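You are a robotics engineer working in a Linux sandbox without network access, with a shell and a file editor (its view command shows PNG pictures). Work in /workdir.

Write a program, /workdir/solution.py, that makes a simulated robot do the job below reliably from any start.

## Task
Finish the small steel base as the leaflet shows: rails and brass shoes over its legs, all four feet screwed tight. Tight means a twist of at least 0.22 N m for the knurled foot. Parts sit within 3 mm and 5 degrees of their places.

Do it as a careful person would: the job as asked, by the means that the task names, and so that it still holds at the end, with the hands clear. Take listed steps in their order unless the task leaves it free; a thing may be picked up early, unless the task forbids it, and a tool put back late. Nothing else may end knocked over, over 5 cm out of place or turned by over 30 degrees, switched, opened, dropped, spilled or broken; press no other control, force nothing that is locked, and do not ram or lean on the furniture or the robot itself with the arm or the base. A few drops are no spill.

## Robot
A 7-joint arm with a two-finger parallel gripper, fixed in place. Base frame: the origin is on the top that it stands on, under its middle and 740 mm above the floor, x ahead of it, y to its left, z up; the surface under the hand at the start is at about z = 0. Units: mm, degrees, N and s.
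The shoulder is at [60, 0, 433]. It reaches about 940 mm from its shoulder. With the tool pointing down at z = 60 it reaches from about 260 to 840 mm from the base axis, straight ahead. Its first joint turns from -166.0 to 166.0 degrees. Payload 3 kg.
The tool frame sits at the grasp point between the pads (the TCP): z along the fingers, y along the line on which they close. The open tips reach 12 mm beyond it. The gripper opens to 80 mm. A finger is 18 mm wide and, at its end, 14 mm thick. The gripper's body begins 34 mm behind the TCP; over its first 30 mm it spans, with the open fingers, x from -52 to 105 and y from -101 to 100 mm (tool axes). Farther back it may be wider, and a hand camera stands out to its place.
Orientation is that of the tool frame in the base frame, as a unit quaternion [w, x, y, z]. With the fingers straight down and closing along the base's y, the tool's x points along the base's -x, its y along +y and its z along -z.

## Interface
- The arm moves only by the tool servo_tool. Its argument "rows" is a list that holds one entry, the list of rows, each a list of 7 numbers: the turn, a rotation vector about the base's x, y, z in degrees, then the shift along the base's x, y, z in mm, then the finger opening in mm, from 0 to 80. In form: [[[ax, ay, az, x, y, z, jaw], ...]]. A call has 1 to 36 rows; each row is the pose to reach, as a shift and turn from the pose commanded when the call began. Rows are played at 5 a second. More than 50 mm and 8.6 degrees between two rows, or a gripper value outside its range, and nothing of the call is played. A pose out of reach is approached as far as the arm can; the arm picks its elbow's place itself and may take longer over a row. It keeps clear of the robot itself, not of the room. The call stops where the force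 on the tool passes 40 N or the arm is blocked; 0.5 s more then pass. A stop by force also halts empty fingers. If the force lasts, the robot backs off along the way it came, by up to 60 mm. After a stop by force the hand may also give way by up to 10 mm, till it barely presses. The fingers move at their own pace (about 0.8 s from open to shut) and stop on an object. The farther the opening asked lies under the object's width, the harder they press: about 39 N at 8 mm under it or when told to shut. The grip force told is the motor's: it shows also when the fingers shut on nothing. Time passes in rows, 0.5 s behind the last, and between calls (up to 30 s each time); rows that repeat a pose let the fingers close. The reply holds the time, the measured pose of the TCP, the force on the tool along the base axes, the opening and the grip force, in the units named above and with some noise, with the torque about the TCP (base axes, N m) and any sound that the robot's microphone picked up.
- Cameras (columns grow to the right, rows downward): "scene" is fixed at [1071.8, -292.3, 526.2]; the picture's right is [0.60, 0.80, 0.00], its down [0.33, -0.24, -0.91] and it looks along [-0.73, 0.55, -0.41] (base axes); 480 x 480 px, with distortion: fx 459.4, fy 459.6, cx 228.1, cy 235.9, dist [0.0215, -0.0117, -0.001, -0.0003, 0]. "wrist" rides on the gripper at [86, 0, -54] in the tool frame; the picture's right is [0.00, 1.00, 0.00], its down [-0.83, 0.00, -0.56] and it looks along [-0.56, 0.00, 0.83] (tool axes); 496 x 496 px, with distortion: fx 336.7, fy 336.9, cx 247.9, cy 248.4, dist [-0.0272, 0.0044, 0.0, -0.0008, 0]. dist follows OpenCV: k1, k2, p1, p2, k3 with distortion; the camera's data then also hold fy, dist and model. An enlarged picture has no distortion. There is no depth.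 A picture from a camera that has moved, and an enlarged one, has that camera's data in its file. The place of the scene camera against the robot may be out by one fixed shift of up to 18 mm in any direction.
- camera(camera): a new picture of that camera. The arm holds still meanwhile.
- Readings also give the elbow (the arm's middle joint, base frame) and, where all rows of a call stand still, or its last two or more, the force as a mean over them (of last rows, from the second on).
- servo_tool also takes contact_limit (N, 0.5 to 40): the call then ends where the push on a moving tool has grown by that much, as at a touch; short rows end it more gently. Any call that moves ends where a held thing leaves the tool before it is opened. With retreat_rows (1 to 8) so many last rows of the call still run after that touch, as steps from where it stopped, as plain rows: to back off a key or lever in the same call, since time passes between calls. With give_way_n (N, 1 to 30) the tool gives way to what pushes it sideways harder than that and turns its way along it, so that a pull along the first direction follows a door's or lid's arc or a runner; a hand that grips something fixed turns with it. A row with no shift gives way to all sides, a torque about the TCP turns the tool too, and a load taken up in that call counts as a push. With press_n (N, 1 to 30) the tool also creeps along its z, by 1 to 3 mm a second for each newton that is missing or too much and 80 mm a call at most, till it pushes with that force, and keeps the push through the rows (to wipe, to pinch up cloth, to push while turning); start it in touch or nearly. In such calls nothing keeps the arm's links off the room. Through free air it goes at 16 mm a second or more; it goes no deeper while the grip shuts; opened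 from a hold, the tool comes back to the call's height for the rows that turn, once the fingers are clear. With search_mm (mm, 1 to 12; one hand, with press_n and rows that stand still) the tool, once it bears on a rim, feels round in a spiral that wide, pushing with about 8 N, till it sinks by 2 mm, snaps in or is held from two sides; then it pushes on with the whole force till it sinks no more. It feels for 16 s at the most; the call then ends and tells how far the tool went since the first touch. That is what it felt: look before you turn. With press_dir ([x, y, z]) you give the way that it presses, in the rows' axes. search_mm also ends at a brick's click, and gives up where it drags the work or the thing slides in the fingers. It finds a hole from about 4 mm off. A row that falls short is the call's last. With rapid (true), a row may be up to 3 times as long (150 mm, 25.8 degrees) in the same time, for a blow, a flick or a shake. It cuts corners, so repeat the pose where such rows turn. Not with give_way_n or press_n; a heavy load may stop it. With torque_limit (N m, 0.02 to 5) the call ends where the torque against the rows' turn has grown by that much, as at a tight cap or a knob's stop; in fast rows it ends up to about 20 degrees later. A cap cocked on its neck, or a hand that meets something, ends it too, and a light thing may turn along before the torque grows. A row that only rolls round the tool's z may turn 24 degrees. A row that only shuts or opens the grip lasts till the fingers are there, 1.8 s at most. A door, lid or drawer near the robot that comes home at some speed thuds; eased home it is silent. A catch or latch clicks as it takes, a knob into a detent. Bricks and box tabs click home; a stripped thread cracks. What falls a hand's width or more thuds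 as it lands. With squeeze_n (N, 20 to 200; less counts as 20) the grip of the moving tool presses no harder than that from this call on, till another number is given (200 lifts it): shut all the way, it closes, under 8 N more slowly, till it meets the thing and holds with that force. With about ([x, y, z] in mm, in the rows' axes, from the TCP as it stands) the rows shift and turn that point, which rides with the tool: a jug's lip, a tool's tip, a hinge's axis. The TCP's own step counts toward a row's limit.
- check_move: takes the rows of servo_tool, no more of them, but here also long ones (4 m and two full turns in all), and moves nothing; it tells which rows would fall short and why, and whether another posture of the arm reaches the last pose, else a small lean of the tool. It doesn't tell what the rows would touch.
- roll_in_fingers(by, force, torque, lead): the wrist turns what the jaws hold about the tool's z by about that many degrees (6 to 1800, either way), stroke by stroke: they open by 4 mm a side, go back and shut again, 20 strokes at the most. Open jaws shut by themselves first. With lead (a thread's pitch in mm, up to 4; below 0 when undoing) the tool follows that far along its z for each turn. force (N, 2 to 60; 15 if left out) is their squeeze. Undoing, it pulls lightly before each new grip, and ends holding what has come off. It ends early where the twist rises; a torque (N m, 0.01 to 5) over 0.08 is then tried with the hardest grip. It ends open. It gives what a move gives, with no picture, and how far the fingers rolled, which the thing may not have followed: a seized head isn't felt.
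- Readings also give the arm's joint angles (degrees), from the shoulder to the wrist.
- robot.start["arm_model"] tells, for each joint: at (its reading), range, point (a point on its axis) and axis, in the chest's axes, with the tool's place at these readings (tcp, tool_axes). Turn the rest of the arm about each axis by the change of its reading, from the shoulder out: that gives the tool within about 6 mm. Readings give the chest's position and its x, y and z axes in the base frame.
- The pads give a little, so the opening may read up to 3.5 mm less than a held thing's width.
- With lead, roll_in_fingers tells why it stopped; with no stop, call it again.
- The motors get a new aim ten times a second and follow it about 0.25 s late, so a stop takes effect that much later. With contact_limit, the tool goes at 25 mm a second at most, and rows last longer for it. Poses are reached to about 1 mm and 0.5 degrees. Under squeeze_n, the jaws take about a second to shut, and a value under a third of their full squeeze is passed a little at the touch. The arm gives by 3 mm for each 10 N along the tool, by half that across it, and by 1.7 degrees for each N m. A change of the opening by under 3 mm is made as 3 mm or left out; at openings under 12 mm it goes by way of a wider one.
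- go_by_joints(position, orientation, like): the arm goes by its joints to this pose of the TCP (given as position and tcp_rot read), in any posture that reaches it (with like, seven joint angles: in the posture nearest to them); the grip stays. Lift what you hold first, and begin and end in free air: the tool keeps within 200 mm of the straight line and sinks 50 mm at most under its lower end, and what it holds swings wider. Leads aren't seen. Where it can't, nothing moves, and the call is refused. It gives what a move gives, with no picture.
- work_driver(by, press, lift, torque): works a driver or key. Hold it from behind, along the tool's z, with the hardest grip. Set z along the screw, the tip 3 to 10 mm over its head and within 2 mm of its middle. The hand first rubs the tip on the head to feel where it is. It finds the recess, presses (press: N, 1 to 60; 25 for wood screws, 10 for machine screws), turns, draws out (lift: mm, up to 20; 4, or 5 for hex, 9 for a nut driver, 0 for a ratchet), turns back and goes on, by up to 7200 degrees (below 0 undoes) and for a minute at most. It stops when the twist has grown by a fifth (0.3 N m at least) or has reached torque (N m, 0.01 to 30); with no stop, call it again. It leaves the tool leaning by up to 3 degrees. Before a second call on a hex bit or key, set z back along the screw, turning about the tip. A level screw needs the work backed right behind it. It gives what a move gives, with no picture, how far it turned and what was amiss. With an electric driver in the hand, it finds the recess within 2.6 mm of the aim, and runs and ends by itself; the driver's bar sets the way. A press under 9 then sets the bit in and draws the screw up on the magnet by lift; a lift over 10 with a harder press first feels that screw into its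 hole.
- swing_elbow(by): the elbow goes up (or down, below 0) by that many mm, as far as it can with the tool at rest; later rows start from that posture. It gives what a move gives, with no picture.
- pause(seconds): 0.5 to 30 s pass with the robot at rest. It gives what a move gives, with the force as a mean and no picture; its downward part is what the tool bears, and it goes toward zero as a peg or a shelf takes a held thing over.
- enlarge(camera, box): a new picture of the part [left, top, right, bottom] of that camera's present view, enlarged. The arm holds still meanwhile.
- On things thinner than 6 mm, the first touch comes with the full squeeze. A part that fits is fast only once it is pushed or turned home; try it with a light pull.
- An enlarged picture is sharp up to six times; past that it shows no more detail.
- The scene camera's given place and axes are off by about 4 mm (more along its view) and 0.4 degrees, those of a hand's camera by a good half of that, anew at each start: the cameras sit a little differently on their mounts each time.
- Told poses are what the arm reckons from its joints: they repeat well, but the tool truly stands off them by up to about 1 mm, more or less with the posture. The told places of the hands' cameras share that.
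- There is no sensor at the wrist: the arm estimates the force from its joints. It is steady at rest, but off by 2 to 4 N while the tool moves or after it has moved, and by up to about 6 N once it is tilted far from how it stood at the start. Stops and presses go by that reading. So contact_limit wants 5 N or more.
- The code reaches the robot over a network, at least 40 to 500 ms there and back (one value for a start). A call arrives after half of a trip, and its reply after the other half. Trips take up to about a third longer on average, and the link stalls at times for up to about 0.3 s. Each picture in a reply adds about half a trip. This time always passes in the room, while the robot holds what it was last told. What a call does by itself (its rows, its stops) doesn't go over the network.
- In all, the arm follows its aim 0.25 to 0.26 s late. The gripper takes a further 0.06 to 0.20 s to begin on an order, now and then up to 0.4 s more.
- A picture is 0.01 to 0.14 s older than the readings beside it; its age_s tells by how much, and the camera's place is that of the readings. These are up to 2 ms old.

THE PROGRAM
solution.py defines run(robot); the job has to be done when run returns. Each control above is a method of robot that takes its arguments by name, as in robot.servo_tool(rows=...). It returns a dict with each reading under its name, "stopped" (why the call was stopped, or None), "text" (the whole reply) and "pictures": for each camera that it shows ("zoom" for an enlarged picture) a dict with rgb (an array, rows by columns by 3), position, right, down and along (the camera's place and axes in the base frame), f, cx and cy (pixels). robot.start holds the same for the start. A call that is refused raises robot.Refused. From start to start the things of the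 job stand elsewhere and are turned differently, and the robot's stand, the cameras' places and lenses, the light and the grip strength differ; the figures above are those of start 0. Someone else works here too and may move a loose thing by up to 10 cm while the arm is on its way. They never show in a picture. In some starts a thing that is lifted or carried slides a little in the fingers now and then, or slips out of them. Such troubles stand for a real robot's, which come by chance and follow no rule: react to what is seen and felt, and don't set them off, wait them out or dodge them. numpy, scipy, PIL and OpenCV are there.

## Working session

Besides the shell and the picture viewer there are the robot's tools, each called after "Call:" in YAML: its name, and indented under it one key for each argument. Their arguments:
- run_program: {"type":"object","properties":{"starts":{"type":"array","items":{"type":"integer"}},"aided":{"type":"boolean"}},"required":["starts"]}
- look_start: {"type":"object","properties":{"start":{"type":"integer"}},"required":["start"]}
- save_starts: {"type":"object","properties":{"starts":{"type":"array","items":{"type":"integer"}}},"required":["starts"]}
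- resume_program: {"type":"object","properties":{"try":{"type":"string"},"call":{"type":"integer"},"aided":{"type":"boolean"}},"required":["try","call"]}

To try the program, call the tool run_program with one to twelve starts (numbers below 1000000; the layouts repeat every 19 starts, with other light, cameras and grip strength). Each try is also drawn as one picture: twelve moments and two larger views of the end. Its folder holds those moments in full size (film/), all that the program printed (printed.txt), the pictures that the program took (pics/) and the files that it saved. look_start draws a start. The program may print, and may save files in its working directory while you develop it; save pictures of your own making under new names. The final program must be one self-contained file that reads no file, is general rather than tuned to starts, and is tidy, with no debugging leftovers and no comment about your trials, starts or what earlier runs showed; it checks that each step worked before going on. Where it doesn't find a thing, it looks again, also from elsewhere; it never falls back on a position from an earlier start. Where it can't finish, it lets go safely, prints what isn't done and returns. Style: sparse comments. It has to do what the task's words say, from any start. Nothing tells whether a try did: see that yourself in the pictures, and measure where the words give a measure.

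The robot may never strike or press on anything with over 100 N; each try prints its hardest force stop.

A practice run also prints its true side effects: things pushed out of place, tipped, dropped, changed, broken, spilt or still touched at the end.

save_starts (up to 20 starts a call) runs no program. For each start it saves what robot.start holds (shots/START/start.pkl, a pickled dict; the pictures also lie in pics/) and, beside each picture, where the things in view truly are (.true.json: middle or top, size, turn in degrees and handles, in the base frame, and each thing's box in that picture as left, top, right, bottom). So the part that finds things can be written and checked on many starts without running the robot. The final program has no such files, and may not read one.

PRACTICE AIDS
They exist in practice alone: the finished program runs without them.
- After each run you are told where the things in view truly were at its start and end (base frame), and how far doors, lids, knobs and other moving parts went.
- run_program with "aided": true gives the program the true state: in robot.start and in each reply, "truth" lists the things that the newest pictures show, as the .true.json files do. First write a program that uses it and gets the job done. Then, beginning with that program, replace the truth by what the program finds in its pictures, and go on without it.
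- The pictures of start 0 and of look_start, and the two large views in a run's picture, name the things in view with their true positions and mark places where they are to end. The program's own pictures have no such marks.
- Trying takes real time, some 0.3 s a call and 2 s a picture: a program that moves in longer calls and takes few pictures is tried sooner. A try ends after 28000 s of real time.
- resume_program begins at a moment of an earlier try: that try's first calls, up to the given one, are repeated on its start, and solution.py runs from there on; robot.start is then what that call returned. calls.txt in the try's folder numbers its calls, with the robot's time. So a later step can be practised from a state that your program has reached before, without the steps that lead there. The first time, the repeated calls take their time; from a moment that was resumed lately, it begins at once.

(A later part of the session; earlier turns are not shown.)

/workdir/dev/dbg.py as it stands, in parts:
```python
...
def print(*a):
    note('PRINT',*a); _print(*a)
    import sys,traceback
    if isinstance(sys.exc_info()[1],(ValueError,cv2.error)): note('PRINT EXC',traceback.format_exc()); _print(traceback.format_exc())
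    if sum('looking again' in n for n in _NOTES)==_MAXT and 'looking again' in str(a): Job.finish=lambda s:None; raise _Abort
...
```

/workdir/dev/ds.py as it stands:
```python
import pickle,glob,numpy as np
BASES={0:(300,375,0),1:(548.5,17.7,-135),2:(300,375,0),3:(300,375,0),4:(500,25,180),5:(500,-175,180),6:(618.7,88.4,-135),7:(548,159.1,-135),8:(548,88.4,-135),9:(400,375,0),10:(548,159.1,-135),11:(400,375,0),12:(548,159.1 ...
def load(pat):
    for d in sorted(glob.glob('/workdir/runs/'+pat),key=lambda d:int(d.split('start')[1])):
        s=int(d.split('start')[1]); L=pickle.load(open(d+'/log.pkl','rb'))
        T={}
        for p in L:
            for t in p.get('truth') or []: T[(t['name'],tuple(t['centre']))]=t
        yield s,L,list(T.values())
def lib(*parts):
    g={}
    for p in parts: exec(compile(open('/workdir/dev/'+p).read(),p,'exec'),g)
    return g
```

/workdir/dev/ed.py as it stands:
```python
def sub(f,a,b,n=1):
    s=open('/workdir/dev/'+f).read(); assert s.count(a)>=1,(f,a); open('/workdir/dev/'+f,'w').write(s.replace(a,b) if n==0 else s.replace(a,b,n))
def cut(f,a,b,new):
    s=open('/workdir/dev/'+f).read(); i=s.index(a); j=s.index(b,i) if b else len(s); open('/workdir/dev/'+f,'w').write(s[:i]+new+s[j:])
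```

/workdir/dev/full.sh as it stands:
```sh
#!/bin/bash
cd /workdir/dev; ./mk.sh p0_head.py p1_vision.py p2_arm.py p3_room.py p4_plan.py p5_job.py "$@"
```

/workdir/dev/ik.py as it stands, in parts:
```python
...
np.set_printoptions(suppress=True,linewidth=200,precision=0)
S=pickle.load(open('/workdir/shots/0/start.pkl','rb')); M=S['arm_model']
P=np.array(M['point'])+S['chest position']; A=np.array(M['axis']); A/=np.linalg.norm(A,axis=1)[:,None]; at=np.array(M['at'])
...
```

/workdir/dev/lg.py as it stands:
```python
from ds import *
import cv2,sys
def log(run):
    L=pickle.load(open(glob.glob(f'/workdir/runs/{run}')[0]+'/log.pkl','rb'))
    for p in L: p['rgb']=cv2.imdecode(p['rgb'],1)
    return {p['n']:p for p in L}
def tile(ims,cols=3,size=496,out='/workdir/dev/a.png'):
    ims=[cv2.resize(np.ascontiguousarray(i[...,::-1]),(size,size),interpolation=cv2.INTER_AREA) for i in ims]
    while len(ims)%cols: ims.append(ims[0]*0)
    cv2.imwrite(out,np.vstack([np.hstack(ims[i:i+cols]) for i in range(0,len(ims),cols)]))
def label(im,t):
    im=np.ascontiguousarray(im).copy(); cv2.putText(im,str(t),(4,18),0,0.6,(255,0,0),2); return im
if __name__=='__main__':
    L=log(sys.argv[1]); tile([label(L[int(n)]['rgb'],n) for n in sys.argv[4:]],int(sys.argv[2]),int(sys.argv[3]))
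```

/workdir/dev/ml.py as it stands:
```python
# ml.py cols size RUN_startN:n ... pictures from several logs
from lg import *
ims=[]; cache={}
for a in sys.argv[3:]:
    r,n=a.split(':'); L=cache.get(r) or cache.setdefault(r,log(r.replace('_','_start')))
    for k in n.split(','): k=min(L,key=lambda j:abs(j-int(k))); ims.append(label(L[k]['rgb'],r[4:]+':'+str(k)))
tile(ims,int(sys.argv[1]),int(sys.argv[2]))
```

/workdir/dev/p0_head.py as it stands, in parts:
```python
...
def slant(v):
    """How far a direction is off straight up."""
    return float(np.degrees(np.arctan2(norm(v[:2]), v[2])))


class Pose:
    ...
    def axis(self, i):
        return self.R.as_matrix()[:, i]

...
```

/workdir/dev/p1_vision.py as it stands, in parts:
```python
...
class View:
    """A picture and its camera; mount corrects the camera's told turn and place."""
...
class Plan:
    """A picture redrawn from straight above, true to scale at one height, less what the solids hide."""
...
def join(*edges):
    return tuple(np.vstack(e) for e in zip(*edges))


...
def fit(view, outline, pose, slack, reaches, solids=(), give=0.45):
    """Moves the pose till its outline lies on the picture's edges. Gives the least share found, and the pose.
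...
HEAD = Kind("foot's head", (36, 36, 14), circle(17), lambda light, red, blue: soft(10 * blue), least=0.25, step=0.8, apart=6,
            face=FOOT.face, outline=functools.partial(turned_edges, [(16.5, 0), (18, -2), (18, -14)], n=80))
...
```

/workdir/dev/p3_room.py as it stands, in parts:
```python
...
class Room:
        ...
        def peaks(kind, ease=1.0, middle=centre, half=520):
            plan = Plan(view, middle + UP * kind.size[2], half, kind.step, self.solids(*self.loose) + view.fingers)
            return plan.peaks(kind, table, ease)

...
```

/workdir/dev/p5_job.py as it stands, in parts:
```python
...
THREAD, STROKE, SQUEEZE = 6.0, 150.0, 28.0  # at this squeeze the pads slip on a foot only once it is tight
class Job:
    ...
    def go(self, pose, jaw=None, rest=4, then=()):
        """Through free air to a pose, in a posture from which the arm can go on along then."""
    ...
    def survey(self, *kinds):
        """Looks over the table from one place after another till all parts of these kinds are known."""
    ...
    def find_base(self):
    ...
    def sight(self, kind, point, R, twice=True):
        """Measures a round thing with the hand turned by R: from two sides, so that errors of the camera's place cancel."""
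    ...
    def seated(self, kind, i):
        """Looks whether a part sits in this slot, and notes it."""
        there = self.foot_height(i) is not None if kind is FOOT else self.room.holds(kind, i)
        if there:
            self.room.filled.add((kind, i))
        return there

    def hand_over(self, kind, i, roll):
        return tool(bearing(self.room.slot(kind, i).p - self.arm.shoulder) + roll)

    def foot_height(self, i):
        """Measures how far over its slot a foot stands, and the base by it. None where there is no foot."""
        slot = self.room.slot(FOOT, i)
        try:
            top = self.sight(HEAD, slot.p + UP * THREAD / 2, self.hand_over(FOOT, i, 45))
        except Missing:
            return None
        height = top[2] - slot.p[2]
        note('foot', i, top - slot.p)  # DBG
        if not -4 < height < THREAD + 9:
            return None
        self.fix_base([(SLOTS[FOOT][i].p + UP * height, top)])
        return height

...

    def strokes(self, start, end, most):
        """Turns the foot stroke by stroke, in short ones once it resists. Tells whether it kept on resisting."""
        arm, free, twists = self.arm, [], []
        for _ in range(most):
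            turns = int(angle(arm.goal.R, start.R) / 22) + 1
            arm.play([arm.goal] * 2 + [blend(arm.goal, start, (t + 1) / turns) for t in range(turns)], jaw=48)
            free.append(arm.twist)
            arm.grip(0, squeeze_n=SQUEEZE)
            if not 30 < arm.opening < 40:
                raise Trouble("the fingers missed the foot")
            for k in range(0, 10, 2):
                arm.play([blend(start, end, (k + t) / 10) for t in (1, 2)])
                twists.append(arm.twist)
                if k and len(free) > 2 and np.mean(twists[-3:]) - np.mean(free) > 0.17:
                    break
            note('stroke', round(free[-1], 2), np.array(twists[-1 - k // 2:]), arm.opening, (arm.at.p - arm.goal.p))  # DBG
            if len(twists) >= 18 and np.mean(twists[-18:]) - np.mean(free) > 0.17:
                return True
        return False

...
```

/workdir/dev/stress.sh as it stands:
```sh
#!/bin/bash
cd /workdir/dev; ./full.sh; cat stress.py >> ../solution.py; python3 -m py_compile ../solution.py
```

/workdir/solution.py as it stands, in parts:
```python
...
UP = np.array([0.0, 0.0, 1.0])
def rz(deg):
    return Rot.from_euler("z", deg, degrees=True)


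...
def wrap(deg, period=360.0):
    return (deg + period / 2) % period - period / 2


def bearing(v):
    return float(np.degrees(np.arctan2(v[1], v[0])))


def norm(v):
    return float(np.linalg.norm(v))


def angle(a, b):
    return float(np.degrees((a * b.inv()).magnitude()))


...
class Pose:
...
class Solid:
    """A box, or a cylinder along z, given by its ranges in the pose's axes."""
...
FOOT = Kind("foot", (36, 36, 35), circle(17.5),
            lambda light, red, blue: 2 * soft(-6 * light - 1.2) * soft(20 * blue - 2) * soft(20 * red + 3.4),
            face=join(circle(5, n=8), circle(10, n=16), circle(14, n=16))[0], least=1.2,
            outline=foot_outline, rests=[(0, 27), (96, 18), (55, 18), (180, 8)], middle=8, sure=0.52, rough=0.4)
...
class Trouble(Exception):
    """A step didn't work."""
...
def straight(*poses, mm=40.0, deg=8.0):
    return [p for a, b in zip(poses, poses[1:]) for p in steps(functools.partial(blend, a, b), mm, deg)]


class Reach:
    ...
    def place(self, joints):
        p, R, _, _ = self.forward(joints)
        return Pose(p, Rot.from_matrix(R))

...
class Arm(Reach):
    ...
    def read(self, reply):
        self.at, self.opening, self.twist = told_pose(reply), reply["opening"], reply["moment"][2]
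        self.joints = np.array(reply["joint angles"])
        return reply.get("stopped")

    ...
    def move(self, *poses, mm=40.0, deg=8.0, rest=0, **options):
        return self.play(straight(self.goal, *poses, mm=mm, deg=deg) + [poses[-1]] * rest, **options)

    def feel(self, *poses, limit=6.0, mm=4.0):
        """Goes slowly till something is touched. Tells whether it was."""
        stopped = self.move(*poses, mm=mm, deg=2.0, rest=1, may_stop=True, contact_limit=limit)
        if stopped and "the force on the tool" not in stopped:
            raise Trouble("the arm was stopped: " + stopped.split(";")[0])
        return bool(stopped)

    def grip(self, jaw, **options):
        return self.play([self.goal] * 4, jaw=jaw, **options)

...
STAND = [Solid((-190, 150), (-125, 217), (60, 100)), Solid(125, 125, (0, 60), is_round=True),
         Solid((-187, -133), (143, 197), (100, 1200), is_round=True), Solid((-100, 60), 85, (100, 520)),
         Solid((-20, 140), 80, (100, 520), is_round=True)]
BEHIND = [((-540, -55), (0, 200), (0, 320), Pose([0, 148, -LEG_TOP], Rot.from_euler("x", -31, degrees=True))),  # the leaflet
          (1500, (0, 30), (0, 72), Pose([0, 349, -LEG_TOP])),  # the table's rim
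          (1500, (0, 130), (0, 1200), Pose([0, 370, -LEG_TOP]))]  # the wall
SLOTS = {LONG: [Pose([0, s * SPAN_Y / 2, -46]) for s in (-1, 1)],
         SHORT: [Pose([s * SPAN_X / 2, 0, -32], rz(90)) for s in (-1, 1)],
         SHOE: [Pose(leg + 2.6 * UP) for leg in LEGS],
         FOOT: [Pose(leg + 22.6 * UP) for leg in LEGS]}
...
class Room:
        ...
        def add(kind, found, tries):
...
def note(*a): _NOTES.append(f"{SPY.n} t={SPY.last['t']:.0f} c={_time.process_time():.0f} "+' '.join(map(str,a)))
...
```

```bash
cd /workdir/dev; grep -E "^(75[6-9]|76[0-4]|78[0-9]) " ../runs/031_start177/spy.txt | sed -E 's/tcp_rot: [^;]*; //; s/joint angles: [^;]*;?//; s/finger_force[^;]*;//; s/mean force[^;]*;//' | cut -c1-230; python3 ml.py 4 380 031_177:753,760,766,768,770,774,778,803
```

```text
756 servo_tool {'contact_limit': 6} rows=15 | t: 1460.7 ; position: [587.3, -57.3, 166.7] ; wrist_force: [-0.8, -0.7, 2.1] ; moment: [-0.09, 0.35, -0.17] ; opening: 34.3 ;   stopped in row 12: the force on the tool changed by as m
757 servo_tool {'contact_limit': 6} rows=5 | t: 1462.1 ; position: [587.3, -57.4, 166.7] ; wrist_force: [-0.8, -1.3, 2.2] ; moment: [-0.08, 0.35, -0.13] ; opening: 34.3 ;   stopped in row 4: the force on the tool changed by as muc
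758 servo_tool {'contact_limit': 18} rows=34 | t: 1469.6 ; position: [586.7, -57.8, 165.6] ; wrist_force: [-0.9, -2.7, 0.4] ; moment: [0.01, 0.26, -0.19] ; opening: 34.3 ;  
759 servo_tool {'contact_limit': 6} rows=3 | t: 1470.9 ; position: [586.2, -58.3, 163.5] ; wrist_force: [-1.2, -2.3, 2.4] ; moment: [-0.04, 0.41, -0.09] ; opening: 34.3 ;  
760 enlarge {'camera': 'wrist', 'box': [122, 231, 382, 491]} rows= | 1.88 times; it has an f, cx and cy of its own
761 servo_tool {} rows=4 | t: 1472.9 ; position: [587.3, -58.0, 163.5] ; wrist_force: [-0.1, -1.5, 1.0] ;  moment: [-0.08, 0.23, -0.17] ; opening: 46.2 ;  
762 servo_tool {} rows=11 | t: 1475.8 ; position: [587.1, -57.9, 248.0] ; wrist_force: [0.2, -1.1, -0.8] ;  moment: [-0.09, 0.11, -0.21] ; opening: 46.2 ;  
763 servo_tool {} rows=2 | t: 1476.9 ; position: [587.0, -57.7, 304.4] ; wrist_force: [-0.7, -0.2, -0.3] ; moment: [-0.03, 0.09, -0.34] ; opening: 46.2 ;  
764 go_by_joints {'position': [646.2997942310553, -8.453351817123085, 305.0], 'like': [-0.8248688163949554, 15.284937836993828, 0.0, 118.11577239694675, 0.0, 46.5992897660594, -39.85115784572383], 'orientation': [1.731463605880755
780 servo_tool {'contact_limit': 7} rows=15 | t: 1501.6 ; position: [595.3, -50.2, 158.4] ; wrist_force: [0.1, -2.3, 2.5] ; moment: [0.21, 0.06, 0.05] ; opening: 50.2 ;  
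781 servo_tool {} rows=6 | t: 1503.5 ; position: [594.5, -50.3, 158.1] ; wrist_force: [0.6, -0.1, 1.3] ; moment: [0.07, 0.13, -0.13] ; opening: 47.2 ;  
782 servo_tool {'squeeze_n': 28.0} rows=4 | t: 1505.6 ; position: [594.6, -50.4, 158.2] ; wrist_force: [0.4, -0.1, 2.1] ;  moment: [0.11, 0.12, -0.13] ; opening: 35.4 ;  
783 servo_tool {} rows=2 | t: 1506.7 ; position: [596.0, -52.0, 158.7] ; wrist_force: [2.8, -5.9, 0.7] ; moment: [0.05, -0.13, 0.02] ; opening: 35.4 ;  
784 servo_tool {} rows=2 | t: 1507.8 ; position: [595.5, -53.3, 158.9] ; wrist_force: [1.9, -6.3, 0.9] ; moment: [-0.04, -0.11, 0.0] ; opening: 35.4 ;  
785 servo_tool {} rows=2 | t: 1508.8 ; position: [595.1, -55.2, 159.7] ; wrist_force: [-0.8, -10.0, 2.7] ; moment: [-0.18, 0.21, -0.02] ; opening: 35.4 ;  
786 servo_tool {} rows=2 | t: 1510.1 ; position: [594.6, -53.9, 160.0] ; wrist_force: [-2.1, -11.4, 5.0] ; moment: [0.07, 0.03, -0.06] ; opening: 35.4 ;  
787 servo_tool {} rows=2 | t: 1511.2 ; position: [594.1, -54.4, 159.7] ; wrist_force: [-6.0, -10.0, 6.1] ; moment: [-0.09, 0.03, 0.07] ; opening: 35.4 ;  
788 servo_tool {} rows=9 | t: 1514.7 ; position: [594.5, -49.5, 158.4] ; wrist_force: [-0.2, -0.8, 0.9] ; moment: [0.2, 0.03, -0.09] ; opening: 47.8 ;  
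789 servo_tool {'squeeze_n': 28.0} rows=4 | t: 1517.6 ; position: [595.4, -50.2, 158.4] ; wrist_force: [-0.3, -0.8, 0.8] ;  moment: [0.13, -0.06, -0.1] ; opening: 0.0 ;  
```

View /workdir/dev/a.png

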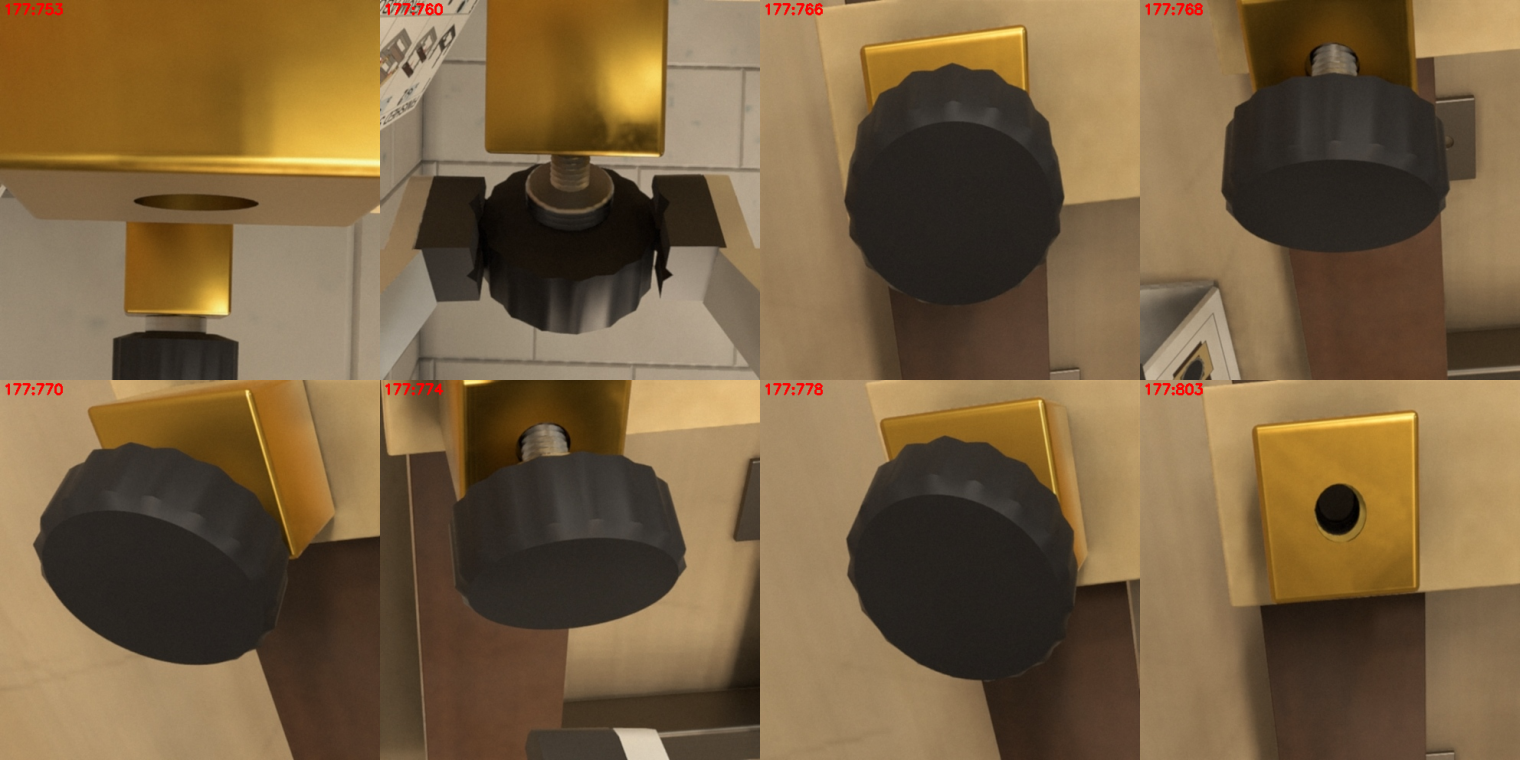

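```bash
cd /workdir/dev; cat ../runs/0{28,29,30,31}_*/notes.txt | grep -E "c=[0-9]+ foot [0-9] " | python3 -c "
import sys,re,numpy as np
v=np.array([[float(x) for x in re.findall(r'-?\d+\.\d*',l.split('[')[1])] for l in sys.stdin])
for name,m in (('first',v[:,2]>2.5),('after',v[:,2]<=2.5)):
    r=np.hypot(*v[m,:2].T); print(name,m.sum(),np.percentile(r,[50,90,97]).round(1),np.sort(r)[-8:].round(1),np.percentile(v[m,2],[0,5,50,95,100]).round(1))
"; grep -n "HEAD" p1_vision.py; sed -n '/^def fit(/,/^def /p' p1_vision.py | head -50; sed -n '/^def foot_outline/,/^def /p' p1_vision.py | head -30
```

```text
first 163 [0.5 1.1 1.5] [1.4 1.4 1.5 1.5 1.6 1.9 2.2 8.2] [4.4 4.8 5.7 6.5 7.4]
after 127 [0.6 1.3 1.7] [1.5 1.5 1.6 1.6 2.  2.  2.2 3.5] [-0.9 -0.4  0.4  1.3  2.3]
374:HEAD = Kind("foot's head", (36, 36, 14), circle(17), lambda light, red, blue: soft(10 * blue), least=0.25, step=0.8, apart=6,
def fit(view, outline, pose, slack, reaches, solids=(), give=0.45):
    """Moves the pose till its outline lies on the picture's edges. Gives the least share found, and the pose.

    slack: how far it may shift (mm) and turn (degrees) along its own axes; reaches: how far edges are sought.
    """
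    slack, x = np.array(slack, float), np.zeros(6)

    def moved(x):
        return pose * Pose(x[:3] * slack[:3], Rot.from_rotvec(x[3:] * slack[3:], degrees=True))

    for reach in reaches:
        own, tangents = visible(view, outline, moved(x), solids)
        if len(own) < 12:
            return 0.0, pose
        points, n = moved(x)(own), np.arange(len(own))
        normals, weight, steps, slope, crest, grain = crests(view, points, tangents, reach, 4)
        i = 1 + np.argmax((crest * np.sqrt(np.maximum(slope - 2 * grain, 0)) * np.exp(-(steps / steps[-1]) ** 2))[:, 1:-1], axis=1)
        left, mid, right = slope[n, i - 1], slope[n, i], slope[n, i + 1]
        uv, scale = view.project(points), view.scale(points.mean(0))
        offset = (steps[i] + (steps[1] - steps[0]) * np.clip(0.5 * (left - right) / (left - 2 * mid + right - 1e-9), -1, 1)) / scale
        jac = np.array([((view.project(moved(x + d)(own)) - uv) * normals).sum(1) for d in np.eye(6) * 0.01]).T / (0.01 * scale)
        weight = weight * np.clip((mid - 2.2 * grain) / 0.02, 0, 1) * crest[n, i] * 30 / (weight.sum() * (0.25 * reach) ** 2)
        step = np.zeros(6)
        for width in np.geomspace(0.6, 0.2, 6) * reach:
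            trust = weight / (1 + ((offset - jac @ step) / max(width, 0.7 / scale)) ** 2) ** 2
            step = np.linalg.solve(jac.T @ (jac * trust[:, None]) + np.eye(6), jac.T @ (trust * offset) - x)
        x = x + step
    return support(view, outline, moved(x), solids, give).min(), moved(x)


def best_of(fits):
def foot_outline(eye):
    edges, others = [], []
    for profile, n in (([(16.5, 0), (18, -2), (18, -14)], 80), ([(8.5, -16), (8.5, -20)], 36),
                       ([(3.7, -21), (3.7, -33.5), (2.9, -35)], 18)):
        points, tangents = turned_edges(profile, eye, n)
        rays = points[:, None] + np.linspace(1, 45, 30)[:, None] * ((eye - points) / norm(eye))[:, None]
        keep = ~np.any([s.distance(rays).min(1) < 0.5 for s in others] or [np.zeros(len(points))], axis=0)
        edges.append((points[keep], tangents[keep]))
        others.append(Solid(profile[1][0], profile[1][0], (profile[-1][1], profile[0][1]), is_round=True))
    return join(*edges)


def foot_doubt(view, pose):
```

```bash
cd /workdir/dev; cat > x0.py <<'EOF'
from off import *
import lg,re
np.set_printoptions(precision=1)
run='031_start177'; L=lg.log(run); t=[l for l in open(f'/workdir/runs/{run}/notes.txt') if 'calib' in l][0]
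mount=np.array([float(x) for x in re.findall(r'-?\d+\.\d*',t.split('[')[1])])
point=np.array([589.,-55.5,165.6])
for n in (766,768,770,772,774,776,778):
    v=View(L[n],mount); out=[]
    for pose in Plan(v,point+[4,4,0],28,HEAD.step).peaks(HEAD)[:2]:
        for slack,reaches in (((4,4,5,0,0,0),(2.5,1.5,1,.6,.4)),((4,4,2,10,10,0),(4,2.5,1.5,1,.6,.4))):
            s,p=fit(v,HEAD.outline,pose,slack,reaches); out.append(f"{s:.2f} {p.p-point} {slant(p.axis(2)):.0f}")
    print(n,' | '.join(out))
EOF
python3 x0.py
```

```text
766 0.93 [5.7 5.3 1.4] 0 | 0.92 [5.9 5.4 1.4] 2
768 0.33 [ 4.5  4.4 -0.2] 0 | 0.54 [5.9 5.5 1.2] 10 | 0.13 [11.6 12.4  1.6] 0 | 0.19 [13.9 11.8 -0. ] 10
770 0.45 [ 6.6  5.4 -1.4] 0 | 0.56 [5.5 7.  0.3] 9 | 0.41 [-5.8  7.5 -0.4] 0 | 0.40 [-6.   7.7 -0.4] 2
772 0.36 [0.9 4.9 2.5] 0 | 0.50 [5.1 6.3 0.9] 12
774 0.31 [5.2 3.3 0.1] 0 | 0.53 [ 6.6  5.  -0.2] 11
776 0.28 [6.7 1.5 2.1] 0 | 0.56 [6.9 3.9 1.3] 10
778 0.82 [6.  5.7 0.5] 0 | 0.86 [4.7 6.5 1.3] 8
```

```bash
cd /workdir/dev; cat > e.py <<'EOF'
from ed import *
sub('p5_job.py',"there = self.foot_height(i) is not None if","there = self.foot_offset(i) is not None if")
cut('p5_job.py',"    def foot_height(self, i):","    def strokes(self",'''    def foot_offset(self, i):
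        """Measures how far from its place the top of the foot in this leg lies. None where there is no foot."""
        slot = self.room.slot(FOOT, i)
        try:
            off = self.sight(HEAD, slot.p + UP * THREAD / 2, self.hand_over(FOOT, i, 45)) - slot.p
        except Missing:
            return None
        note('foot', i, off)  # DBG
        return off if -4 < off[2] < THREAD + 9 else None

    def screw(self, i):
        """Turns a foot that stands in its leg till it is down and tight. One that leans is first pinched upright."""
        arm, room, firm = self.arm, self.room, False
        for _ in range(7):
            off = self.foot_offset(i)
            if off is not None and not firm and norm(off[:2]) > 3.5:
                self.find_base()
                off = self.foot_offset(i)
            if off is None:
                room.filled.discard((FOOT, i))
                raise Trouble("the foot wasn't seen in its leg")
            leans = not firm and off[2] > 2.5 and norm(off[:2]) > 4.5
            if not leans:
                room.base += off * [1, 1, 0]
            if firm and off[2] < 2.5:
                self.tight.add(i)
                return
            grasp, half = Pose(room.slot(FOOT, i).p + UP * max(off[2] - 9.5, -3.5), self.hand_over(FOOT, i, 45)), STROKE / 2
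            if leans:
                half = 20
                grasp.R = rz(np.clip(wrap(bearing(off) - bearing(grasp.axis(1)) - half, 180), -55, 55)) * grasp.R
            ends = [Pose(grasp.p - UP * s * 0.26, rz(-s * half) * grasp.R) for s in (-1, 1)]
            self.go(grasp + UP * 35, jaw=64 if leans else 50, then=straight(grasp + UP * 35, grasp, *ends))
            if arm.feel(grasp, limit=7) and arm.at.p[2] > grasp.p[2] + 3 and arm.feel(grasp, limit=7):
                raise Trouble("the fingers met something on the way to the foot")
            if firm:  # it binds though it isn't down
                self.strokes(*ends[::-1], 4)
            firm = self.strokes(*ends, 1 if leans else 26)
            arm.grip(50)
            arm.move(arm.goal + UP * 45, mm=15)
        raise Trouble("a foot didn't get tight")

''')
sub('stress.py',"foot_height","foot_offset")
EOF
python3 e.py; grep calib ../runs/031_start177/notes.txt; sed -n 760,765p ../runs/031_start177/calls.txt | cut -c1-150; cat > res.py <<'EOF'

_prepare=Job.prepare
def _prep(self,tries=3):
    room=self.room
    self.eyes.mount=np.array(MOUNT); room.base=Pose([619,88,140],rz(-135)); room.base+=np.array([589.,-55.5,0])-room.slot(FOOT,0).p*[1,1,0]
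    room.fixed=STAND+[Solid(*r,room.base*p) for *r,p in BEHIND]
    room.filled={(k,i) for k in SLOTS for i in range(len(SLOTS[k]))}; self.tight={1,2,3}
    self.arm.jaw=46; self.survey()
Job.prepare=_prep
_init=Job.__init__
def _init2(self,robot):
    note('KEYS',list(robot.start),list(robot.start.get('pictures',{})))
    robot.start['pictures']={c:robot.camera(camera=c)['pictures'][c] for c in ('scene','wrist')}
    _init(self,robot)
Job.__init__=_init2
EOF
./full.sh; python3 - <<'EOF'
import re
t=[l for l in open('/workdir/runs/031_start177/notes.txt') if 'calib' in l][0]
m=[float(x) for x in re.findall(r'-?\d+\.\d*',t.split('[')[1])]
open('/workdir/solution.py','a').write(f'\nMOUNT={m}\n'+open('/workdir/dev/res.py').read())
EOF
grep -n "arm_model" -r r?.py x?.py e?.py 2>/dev/null | head -3
```

```text
31 t=50 c=4 calib 9 [ 0.5   0.05  0.3  -1.31 -1.31  1.37]
760 1471.0 s enlarge
761 1472.9 s servo_tool
762 1475.8 s servo_tool
763 1476.9 s servo_tool
764 1480.1 s go_by_joints
765 1482.0 s servo_tool
```

Call:
resume_program:
  try: "031_start177"
  call: 763
  aided: false

```text
start 177: the program crashed; ended at 1498 s after 11 calls; force stops 0; side effects: none; picture: runs/032_start177/film.png
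truly, at the start (base frame, mm): long walnut rail middle [721.0, 275.0, 7.0], turned -45.0 degrees; long walnut rail middle [800.0, 362.0, 7.0], turned 135.0 degrees; short maple rail middle [487.0, -80.0, 7.0], turned -45.0 degrees; short maple rail middle [389.0, -139.0, 7.0], turned -42.0 degrees; brass leg shoe middle [465.0, 362.0, 17.0], turned 33.0 degrees; brass leg shoe middle [592.0, 317.0, 17.0], turned -73.0 degrees; brass leg shoe middle [448.0, 259.0, 17.0], turned 146.0 degrees; brass leg shoe middle [241.0, 171.0, 17.0], turned -71.0 degrees; knurled foot middle [557.0, 221.0, 18.0], turned 152.0 degrees; knurled foot middle [464.0, 183.0, 18.0], turned -8.0 degrees; knurled foot middle [221.0, 2.0, 18.0], turned 155.0 degrees; knurled foot middle [303.0, 96.0, 18.0], turned -52.0 degrees; small steel base middle [619.0, 88.0, 70.0], turned -135.0 degrees
truly, at the end (base frame, mm): long walnut rail middle [564.0, 145.0, 87.0], turned -135.0 degrees; long walnut rail middle [677.0, 32.0, 87.0], turned -135.0 degrees; short maple rail middle [709.0, 176.0, 101.0], turned -46.0 degrees; short maple rail middle [531.0, 1.0, 101.0], turned -46.0 degrees; brass leg shoe middle [765.0, 120.0, 125.0], turned 43.0 degrees; brass leg shoe middle [475.0, 57.0, 125.0], turned 44.0 degrees; brass leg shoe middle [652.0, 233.0, 125.0], turned 134.0 degrees; brass leg shoe middle [588.0, -56.0, 125.0], turned 135.0 degrees; knurled foot middle [592.0, -53.0, 152.0], turned 92.0 degrees; knurled foot middle [652.0, 233.0, 146.0], turned -56.0 degrees; knurled foot middle [475.0, 57.0, 146.0], turned -103.0 degrees; knurled foot middle [765.0, 120.0, 146.0], turned -109.0 degrees; small steel base middle [620.0, 88.0, 70.0], turned -135.0 degrees
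Not done: 1 x foot not screwed tight
Traceback (most recent call last):
  File "solution.py", line 2024, in run
    try: _run(SPY)
         ~~~~^^^^^
  File "solution.py", line 1987, in run
    job.work()
    ~~~~~~~~^^
  File "solution.py", line 1964, in work
    self.screw(standing[0])
    ~~~~~~~~~~^^^^^^^^^^^^^
  File "solution.py", line 1805, in screw
    off = self.foot_offset(i)
  File "solution.py", line 1795, in foot_offset
    off = self.sight(HEAD, slot.p + UP * THREAD / 2, self.hand_over(FOOT, i, 45)) - slot.p
          ~~~~~~~~~~^^^^^^^^^^^^^^^^^^^^^^^^^^^^^^^^^^^^^^^^^^^^^^^^^^^^^^^^^^^^^
  File "solution.py", line 1566, in sight
    found = self.eyes.spot(kind, point, 8) or (None if lines else self.eyes.spot(kind, point, 30))
            ~~~~~~~~~~~~~~^^^^^^^^^^^^^^^^
  File "solution.py", line 823, in spot
    note('spot', kind.name, round(share, 2), (pose.p - point).round(1), kind.tint and round(self.tint(kind, view, pose(kind.face)), 2))  # DBG
                                                                                            ~~~~~~~~~^^^^^^^^^^^^^^^^^^^^^^^^^^^^^
  File "solution.py", line 813, in tint
    light, red, blue = (tones(sample(view.rgb, view.project(points)[None])[0]) - self.wood).T
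                        ~~~~~~~~~~~~~~~~~~~~~~~~~~~~~~~~~~~~~~~~~~~~~~~~~~~~~~~^~~~~~~~~~~
TypeError: unsupported operand type(s) for -: 'float' and 'NoneType'
```

```bash
cd /workdir/dev; cut -c1-200 ../runs/032_start177/notes.txt | head -20; cut -c1-110 ../runs/032_start177/spy.txt; grep -B6 "no free way" ../runs/031_start177/notes.txt | cut -c1-150
```

```text
0 t=1477 c=1 KEYS ['stopped', 'text', 't', 'position', 'tcp_rot', 'wrist_force', 'moment', 'opening', 'finger_force', 'joint angles', 'elbow', "joints allow a turn about the tool's z of", 'chest posit
2 t=1477 c=2 route -25 14 (1, True, 1)
2 t=1477 c=2 route -25 14 (2, True, 1)
2 t=1477 c=2 route -99 14 None
2 t=1477 c=2 route -99 14 None
2 t=1477 c=2 route -99 14 None
2 t=1477 c=2 route -99 14 None
2 t=1477 c=2 route -99 14 None
2 t=1477 c=3 route -99 14 None
2 t=1477 c=3 route -99 14 None
2 t=1477 c=3 route -99 14 None
2 t=1477 c=3 route -99 14 None
2 t=1477 c=3 route -99 14 None
2 t=1477 c=4 route -25 14 (1, True, 4)
2 t=1477 c=4 route -25 14 (1, True, 4)
2 t=1477 c=4 route -24 14 (1, True, 1)
2 t=1477 c=4 route -25 14 (1, True, 1)
2 t=1477 c=5 route -25 14 (1, True, 1)
2 t=1477 c=5 route -25 14 (2, True, 1)
2 t=1477 c=5 route -25 14 (2, True, 1)
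1 camera {'camera': 'scene'} rows= | taken
2 camera {'camera': 'wrist'} rows= | taken
3 servo_tool {} rows=1 | t: 1487.0 ; position: [586.3, -57.7, 305.1] ; tcp_rot: [0.453, -0.337, 0.807, 0.173] 
4 go_by_joints {'position': [645.7285402487415, -8.578849582282539, 305.00000000000006], 'like': [26.847789386
5 servo_tool {} rows=6 | t: 1492.4 ; position: [645.6, -8.5, 242.9] ; tcp_rot: [0.0, -0.335, 0.942, 0.0] ; wri
6 enlarge {'camera': 'wrist', 'box': [159, 0, 335, 176]} rows= | 2.76 times; it has an f, cx and cy of its own
7 servo_tool {} rows=2 | t: 1493.8 ; position: [645.6, -8.5, 242.9] ; tcp_rot: [0.0, -0.335, 0.942, 0.0] ; wri
8 servo_tool {} rows=1 | t: 1494.7 ; position: [645.6, -8.4, 250.0] ; tcp_rot: [0.001, -0.335, 0.942, 0.0] ; w
9 servo_tool {} rows=2 | t: 1495.8 ; position: [645.7, -8.7, 304.5] ; tcp_rot: [0.001, -0.335, 0.942, 0.0] ; w
10 go_by_joints {'position': [645.6706971368077, -8.543367270255397, 380.0], 'like': [24.374749724958637, 35.7
11 servo_tool {} rows=2 | t: 1498.0 ; position: [645.6, -8.3, 380.0] ; tcp_rot: [0.001, -0.335, 0.942, 0.0] ; 
885 t=1698 c=162 sink 4.0 [ 0.17 -0.12]
886 t=1699 c=163 sink 3.3 [-0.5 -0.7]
888 t=1708 c=163 sink -0.2 [-0.6 -0.4]
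889 t=1708 c=163 grip 0.98 [-0.22  0.24  0.05] 0.5
889 t=1708 c=163 entered 6.9 0.6
891 t=1713 c=163 route -3 14 (4, True, 5)
891 t=1713 c=163 PRINT no free way for the hand was found; looking again
```

```bash
cd /workdir/dev; python3 - <<'EOF'
import re,pickle
st=pickle.load(open('/workdir/shots/0/start.pkl','rb')); m=st['arm_model']; print({k:(v if k in('tcp','tool_axes') else '') for k,v in m.items()}, st['position'],st['tcp_rot'])
s=open('/workdir/solution.py').read()
s=s.replace("    _init(self,robot)\n","    _init(self,robot)\n    m,ch=robot.start['arm_model'],np.array(robot.start['chest axes']); self.arm.tcp=np.array(m['tcp'])@ch+robot.start['chest position'],(np.array(m['tool_axes'])@ch).T\n    note('model',self.arm.place(self.arm.joints).p,self.arm.at.p,angle(self.arm.place(self.arm.joints).R,self.arm.at.R))\n")
open('/workdir/solution.py','w').write(s)
EOF
```

```text
{'at': '', 'range': '', 'point': '', 'axis': '', 'slides': '', 'tcp': [464.3, 206.3, -63.9], 'tool_axes': [[-1.0, -0.0004, 0.0013], [-0.0005, 1.0, -0.0012], [-0.0013, -0.0012, -1.0]]} [464.3, 206.2, 369.1] [-0.001, 0.0, 1.0, -0.001]
```

Call:
resume_program:
  try: "031_start177"
  call: 763
  aided: false

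```text
start 177: the program ran to its end; ended at 1777 s after 201 calls; force stops 0; side effects: none; picture: runs/033_start177/film.png
truly, at the start (base frame, mm): long walnut rail middle [721.0, 275.0, 7.0], turned -45.0 degrees; long walnut rail middle [800.0, 362.0, 7.0], turned 135.0 degrees; short maple rail middle [487.0, -80.0, 7.0], turned -45.0 degrees; short maple rail middle [389.0, -139.0, 7.0], turned -42.0 degrees; brass leg shoe middle [465.0, 362.0, 17.0], turned 33.0 degrees; brass leg shoe middle [592.0, 317.0, 17.0], turned -73.0 degrees; brass leg shoe middle [448.0, 259.0, 17.0], turned 146.0 degrees; brass leg shoe middle [241.0, 171.0, 17.0], turned -71.0 degrees; knurled foot middle [557.0, 221.0, 18.0], turned 152.0 degrees; knurled foot middle [464.0, 183.0, 18.0], turned -8.0 degrees; knurled foot middle [221.0, 2.0, 18.0], turned 155.0 degrees; knurled foot middle [303.0, 96.0, 18.0], turned -52.0 degrees; small steel base middle [619.0, 88.0, 70.0], turned -135.0 degrees
truly, at the end (base frame, mm): long walnut rail middle [564.0, 145.0, 87.0], turned -135.0 degrees; long walnut rail middle [677.0, 32.0, 87.0], turned -135.0 degrees; short maple rail middle [709.0, 177.0, 101.0], turned -45.0 degrees; short maple rail middle [532.0, 0.0, 101.0], turned -45.0 degrees; brass leg shoe middle [765.0, 120.0, 125.0], turned 43.0 degrees; brass leg shoe middle [476.0, 57.0, 125.0], turned 44.0 degrees; brass leg shoe middle [652.0, 233.0, 125.0], turned 134.0 degrees; brass leg shoe middle [589.0, -57.0, 125.0], turned 134.0 degrees; knurled foot middle [589.0, -57.0, 146.0], turned -64.0 degrees; knurled foot middle [652.0, 233.0, 146.0], turned -55.0 degrees; knurled foot middle [475.0, 57.0, 146.0], turned -102.0 degrees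; knurled foot middle [765.0, 120.0, 146.0], turned -109.0 degrees; small steel base middle [620.0, 88.0, 70.0], turned -135.0 degrees
The base is finished.
```

```bash
cd /workdir/dev; grep -E "foot [0-9]|fit_rails|stroke" ../runs/033_start177/notes.txt | cut -c1-120 | (head -9; echo ...; tail -4); cat p1_vision.py | sed -n '/^def support/,/^def fit(/p'; sed -n '/^def fit_held/,$p' p1_vision.py | head -70
```

```text
22 t=1507 c=4 foot 0 [5.84 5.56 4.6 ]
27 t=1515 c=5 fit_rails 0.73 [621.04  88.68 140.  ] -135.3
43 t=1537 c=6 foot 0 [6.67 6.31 3.08]
52 t=1554 c=6 stroke 0.02 [ 0.   -0.02 -0.05 -0.01 -0.14] 34.6 [-0.1  -0.19  0.36]
70 t=1577 c=6 foot 0 [7.5  2.79 3.52]
75 t=1584 c=8 fit_rails 0.73 [620.88  88.67 140.  ] -135.3
93 t=1609 c=8 foot 0 [7.69 2.93 2.7 ]
102 t=1626 c=8 stroke 0.04 [ 0.    0.11  0.11  0.02 -0.01] 34.3 [-0.51 -0.35  0.06]
108 t=1634 c=8 foot 0 [0.17 0.79 4.96]
...
def support(view, outline, pose, solids=(), give=0.45, unseen=0.0):
    """The share of the outline that lies on sharp edges, for each direction in the picture; unseen where none shows."""
    points, tangents = visible(view, outline, pose, solids)
    if len(points) < 12:
        return np.full(8, unseen)
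    normals, weight, steps, slope, crest, grain = crests(view, pose(points), tangents, 4 * give, 9)
    scale = view.scale(pose(points).mean(0))
    near = np.abs(steps) < give * scale + 0.8
    k = int(max(max(5, 1.5 * scale) / (steps[1] - steps[0]), 4))
    flanks = np.lib.stride_tricks.sliding_window_view(np.pad(slope, ((0, 0), (k, k)), "edge"), k + 1, 1).min(2)
    found = np.clip(((slope - 2.0 * np.maximum(flanks[:, k:], flanks[:, :-k]) - 1.5 * grain) * crest)[:, near].max(1) / 0.012, 0, 1)
    weight = weight[:, None] * (normals @ circle(1, n=16)[0][:8, :2].T) ** 2
    return (found @ weight + 0.5 * unseen) / (weight.sum(0) + 0.5)


def fit(view, outline, pose, slack, reaches, solids=(), give=0.45):
def fit_held(view, kind, before, hand, solids):
    """Fits a part in the fingers, which may have slid or pitched there. Gives the share found, and the pose."""
    slack, give = (3, 3, 3, 3, 3, 0) if kind is FOOT else (3, 1.5, 3, 1.5, 3, 1), 0.45 + kind.rough

    def refit(start, reach):
        share, pose = fit(view, kind.outline, start, slack, (reach, 1.2, 0.7, 0.45), solids, give)
        if kind not in RAILS:
            share *= view.shows(pose(kind.outline(pose.inv()(view.eye))[0])).mean() ** 2
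        slide = norm(pose(before.inv()(hand.p)) - hand.p)
        return share - min(0.03 * slide, 0.25) - 0.004 * angle(pose.R, before.R), share, pose

    fits = [refit(before, 2.5)]
    for pitch in (0, -5, 5, -11, 11, -19, 19, -30, 30, -42, 42):
        if best_of(fits)[1] > (0.8 if pitch in (0, -5, 5) else 0.68):
            break
        pose = hand * spin(ry(pitch)) * hand.inv() * before
        if kind in RAILS:
            pose = fit(view, kind.outline, pose, (0, *slack[1:]), (5, 2.5, 1))[1]
        slid = [pose + (pose.axis(0) if kind in RAILS else view.axes[:, 1]) * s for s in np.arange(-14, 14.1, 1.0)]
        slid.sort(key=lambda p: -support(view, kind.outline, p, give=0.7).mean())
        fits += [refit(p, 2) for p in slid[:3]]
    _, share, pose = best_of(fits)
    if kind is FOOT:  # black between black pads, its distance is poorly seen; it slides downward, not along the ray
        ray, weights = pose(kind.middle) - view.eye, np.array([1, 1, 0.1])
        drift = (pose(kind.middle) - before(kind.middle)) * weights @ ray / (ray ** 2 @ weights) * norm(ray)
        pose += ray / norm(ray) * (np.clip(drift, -1.5, 1.5) - drift)
    return share, pose
```

```bash
cd /workdir/dev; cat tw.py; grep -h "finger_force" ../runs/031_start182/spy.txt | grep "squeeze_n': 28" | head -1 | grep -o "finger_force: [0-9.]*"; for s in 176 177 178 179 180 181 182 183 184 185 186 187; do echo -n "$s:"; grep -h "squeeze_n': 200" ../runs/031_start$s/spy.txt | head -1 | grep -o "finger_force: [0-9.]*" | cut -d' ' -f2 | tr '\n' ' '; done; ./full.sh; grep -c truth p*.py
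```

```text
# true turn of each foot between its drop-in and the end (deg beyond 1440)
import pickle,glob,sys,re,numpy as np
for d in sorted(glob.glob(f'/workdir/runs/{sys.argv[1]}*'),key=lambda d:int(d.split('start')[1])):
    L=pickle.load(open(d+'/log.pkl','rb')); feet=[]; by=0
    for p in L:
        for t in p['truth'] or []:
            if 'base' in t['name']: by=t['yaw']
        for t in p['truth'] or []:
            if 'foot' in t['name'] and 140<t['centre'][2]<154 and t['tilt']<8:
                f=next((f for f in feet if np.hypot(*(np.array(t['centre'][:2])-f[-1][0]))<45),None)
                if f is None: feet.append(f:=[])
                f.append((np.array(t['centre'][:2]),t['centre'][2],t['yaw']-by,p['n']))
    out=[]
    for f in feet:
        hi=[x for x in f if x[1]>=150]; lo=[x for x in f if x[1]<148]
        if hi and lo: out.append(f"{(hi[-1][2]-lo[-1][2])%360:.0f}(z{hi[-1][1]:.0f})")
    ff=[float(x) for x in re.findall(r'finger_force: ([\d.]+)',open(d+'/spy.txt').read())]
    print(d[-7:],'grip',max(ff),*out)
finger_force: 24.3
176:26.6 177:36.9 178:44.0 179:20.9 180:21.4 181:35.8 182:40.9 183:39.8 184:34.1 185:39.7 186:26.0 187:29.0 p0_head.py:0
p1_vision.py:0
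p2_arm.py:0
p3_room.py:0
p4_plan.py:0
p5_job.py:0
```

Call:
run_program:
  starts: [179,180,182]
  aided: true

```text
start 179: the program ran to its end; ended at 1488 s after 854 calls; force stops 0; side effects: none; picture: runs/034_start179/film.png
truly, at the start (base frame, mm): long walnut rail middle [619.0, 317.0, 7.0], turned -45.0 degrees; long walnut rail middle [741.0, 341.0, 7.0], turned -50.0 degrees; short maple rail middle [407.0, -63.0, 7.0], turned -40.0 degrees; short maple rail middle [342.0, -149.0, 7.0], turned -30.0 degrees; brass leg shoe middle [492.0, 330.0, 17.0], turned -74.0 degrees; brass leg shoe middle [500.0, 249.0, 17.0], turned -161.0 degrees; brass leg shoe middle [459.0, 212.0, 17.0], turned -128.0 degrees; brass leg shoe middle [553.0, 286.0, 17.0], turned -12.0 degrees; knurled foot middle [414.0, 168.0, 18.0], turned -116.0 degrees; knurled foot middle [405.0, 261.0, 18.0], turned -179.0 degrees; knurled foot middle [273.0, 86.0, 21.0], turned -68.0 degrees; knurled foot middle [292.0, 197.0, 18.0], turned -59.0 degrees; small steel base middle [548.0, 88.0, 70.0], turned -135.0 degrees
truly, at the end (base frame, mm): long walnut rail middle [490.0, 144.0, 87.0], turned 45.0 degrees; long walnut rail middle [603.0, 32.0, 87.0], turned 45.0 degrees; short maple rail middle [635.0, 176.0, 101.0], turned 135.0 degrees; short maple rail middle [458.0, 0.0, 101.0], turned -45.0 degrees; brass leg shoe middle [515.0, -57.0, 125.0], turned -136.0 degrees; brass leg shoe middle [402.0, 56.0, 125.0], turned 133.0 degrees; brass leg shoe middle [691.0, 120.0, 125.0], turned -136.0 degrees; brass leg shoe middle [578.0, 233.0, 125.0], turned -46.0 degrees; knurled foot middle [402.0, 56.0, 146.0], turned 45.0 degrees; knurled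 foot middle [692.0, 120.0, 146.0], turned 56.0 degrees; knurled foot middle [515.0, -57.0, 146.0], turned -166.0 degrees; knurled foot middle [578.0, 233.0, 146.0], turned -177.0 degrees; small steel base middle [547.0, 88.0, 70.0], turned -135.0 degrees
The base is finished.

start 180: the program ran to its end; ended at 1873 s after 1027 calls; force stops 0; side effects: none; picture: runs/034_start180/film.png
truly, at the start (base frame, mm): long walnut rail middle [195.0, 350.0, 7.0], turned 89.0 degrees; long walnut rail middle [79.0, 331.0, 7.0], turned 97.0 degrees; short maple rail middle [622.0, 445.0, 7.0], turned 90.0 degrees; short maple rail middle [731.0, 373.0, 7.0], turned 103.0 degrees; brass leg shoe middle [318.0, 111.0, 17.0], turned -18.0 degrees; brass leg shoe middle [392.0, 226.0, 17.0], turned -126.0 degrees; brass leg shoe middle [481.0, 69.0, 17.0], turned 6.0 degrees; brass leg shoe middle [315.0, 217.0, 17.0], turned 79.0 degrees; knurled foot middle [692.0, 89.0, 18.0], turned -157.0 degrees; knurled foot middle [582.0, 133.0, 18.0], turned 96.0 degrees; knurled foot middle [415.0, 163.0, 18.0], turned 90.0 degrees; knurled foot middle [717.0, 210.0, 22.0], turned 0.0 degrees; leaflet middle [87.0, 621.0, 133.0], turned 1.0 degrees; small steel base middle [400.0, 375.0, 70.0], turned 0.0 degrees
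truly, at the end (base frame, mm): long walnut rail middle [400.0, 456.0, 87.0], turned 0.0 degrees; long walnut rail middle [399.0, 297.0, 87.0], turned 0.0 degrees; short maple rail middle [524.0, 377.0, 101.0], turned 90.0 degrees; short maple rail middle [274.0, 378.0, 101.0], turned -90.0 degrees; brass leg shoe middle [274.0, 298.0, 125.0], turned -2.0 degrees; brass leg shoe middle [525.0, 456.0, 125.0], turned -92.0 degrees; brass leg shoe middle [524.0, 296.0, 125.0], turned 88.0 degrees; brass leg shoe middle [275.0, 458.0, 125.0], turned 178.0 degrees; knurled foot middle [275.0, 458.0, 146.0], turned 164.0 degrees; knurled foot middle [274.0, 298.0, 146.0], turned 43.0 degrees; knurled foot middle [525.0, 456.0, 146.0], turned 11.0 degrees; knurled foot middle [524.0, 296.0, 146.0], turned -50.0 degrees; small steel base middle [399.0, 377.0, 70.0], turned 0.0 degrees
the arm was stopped: stopped in row 26: the held thing left the tool; looking again
the arm was stopped: stopped in row 9: the held thing left the tool; looking again
the arm was stopped: stopped in row 9: the held thing left the tool; looking again
no way was found to take the brass shoe; looking again
The base is finished.

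start 182: the program ran to its end; ended at 1528 s after 812 calls; force stops 0; side effects: none; picture: runs/034_start182/film.png
truly, at the start (base frame, mm): long walnut rail middle [182.0, 271.0, 7.0], turned 86.0 degrees; long walnut rail middle [40.0, 341.0, 7.0], turned -70.0 degrees; short maple rail middle [601.0, 377.0, 7.0], turned -96.0 degrees; short maple rail middle [720.0, 413.0, 7.0], turned 77.0 degrees; brass leg shoe middle [433.0, 234.0, 17.0], turned 6.0 degrees; brass leg shoe middle [366.0, 209.0, 17.0], turned -159.0 degrees; brass leg shoe middle [682.0, 101.0, 17.0], turned 160.0 degrees; brass leg shoe middle [487.0, 93.0, 17.0], turned 20.0 degrees; knurled foot middle [447.0, 167.0, 18.0], turned 72.0 degrees; knurled foot middle [581.0, 210.0, 22.0], turned 0.0 degrees; knurled foot middle [552.0, 79.0, 18.0], turned -5.0 degrees; knurled foot middle [717.0, 210.0, 22.0], turned 0.0 degrees; small steel base middle [400.0, 375.0, 70.0], turned 0.0 degrees; leaflet middle [115.0, 625.0, 133.0], turned -1.0 degrees
truly, at the end (base frame, mm): long walnut rail middle [400.0, 458.0, 87.0], turned 0.0 degrees; long walnut rail middle [400.0, 299.0, 87.0], turned 180.0 degrees; short maple rail middle [276.0, 379.0, 101.0], turned -90.0 degrees; short maple rail middle [526.0, 379.0, 101.0], turned 90.0 degrees; brass leg shoe middle [275.0, 299.0, 125.0], turned 89.0 degrees; brass leg shoe middle [525.0, 298.0, 125.0], turned 178.0 degrees; brass leg shoe middle [526.0, 458.0, 125.0], turned 178.0 degrees; brass leg shoe middle [276.0, 459.0, 125.0], turned 89.0 degrees; knurled foot middle [276.0, 459.0, 146.0], turned -22.0 degrees; knurled foot middle [525.0, 298.0, 146.0], turned -135.0 degrees; knurled foot middle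 [275.0, 299.0, 146.0], turned -71.0 degrees; knurled foot middle [526.0, 458.0, 146.0], turned -70.0 degrees; small steel base middle [401.0, 378.0, 70.0], turned 0.0 degrees
The base is finished.
```

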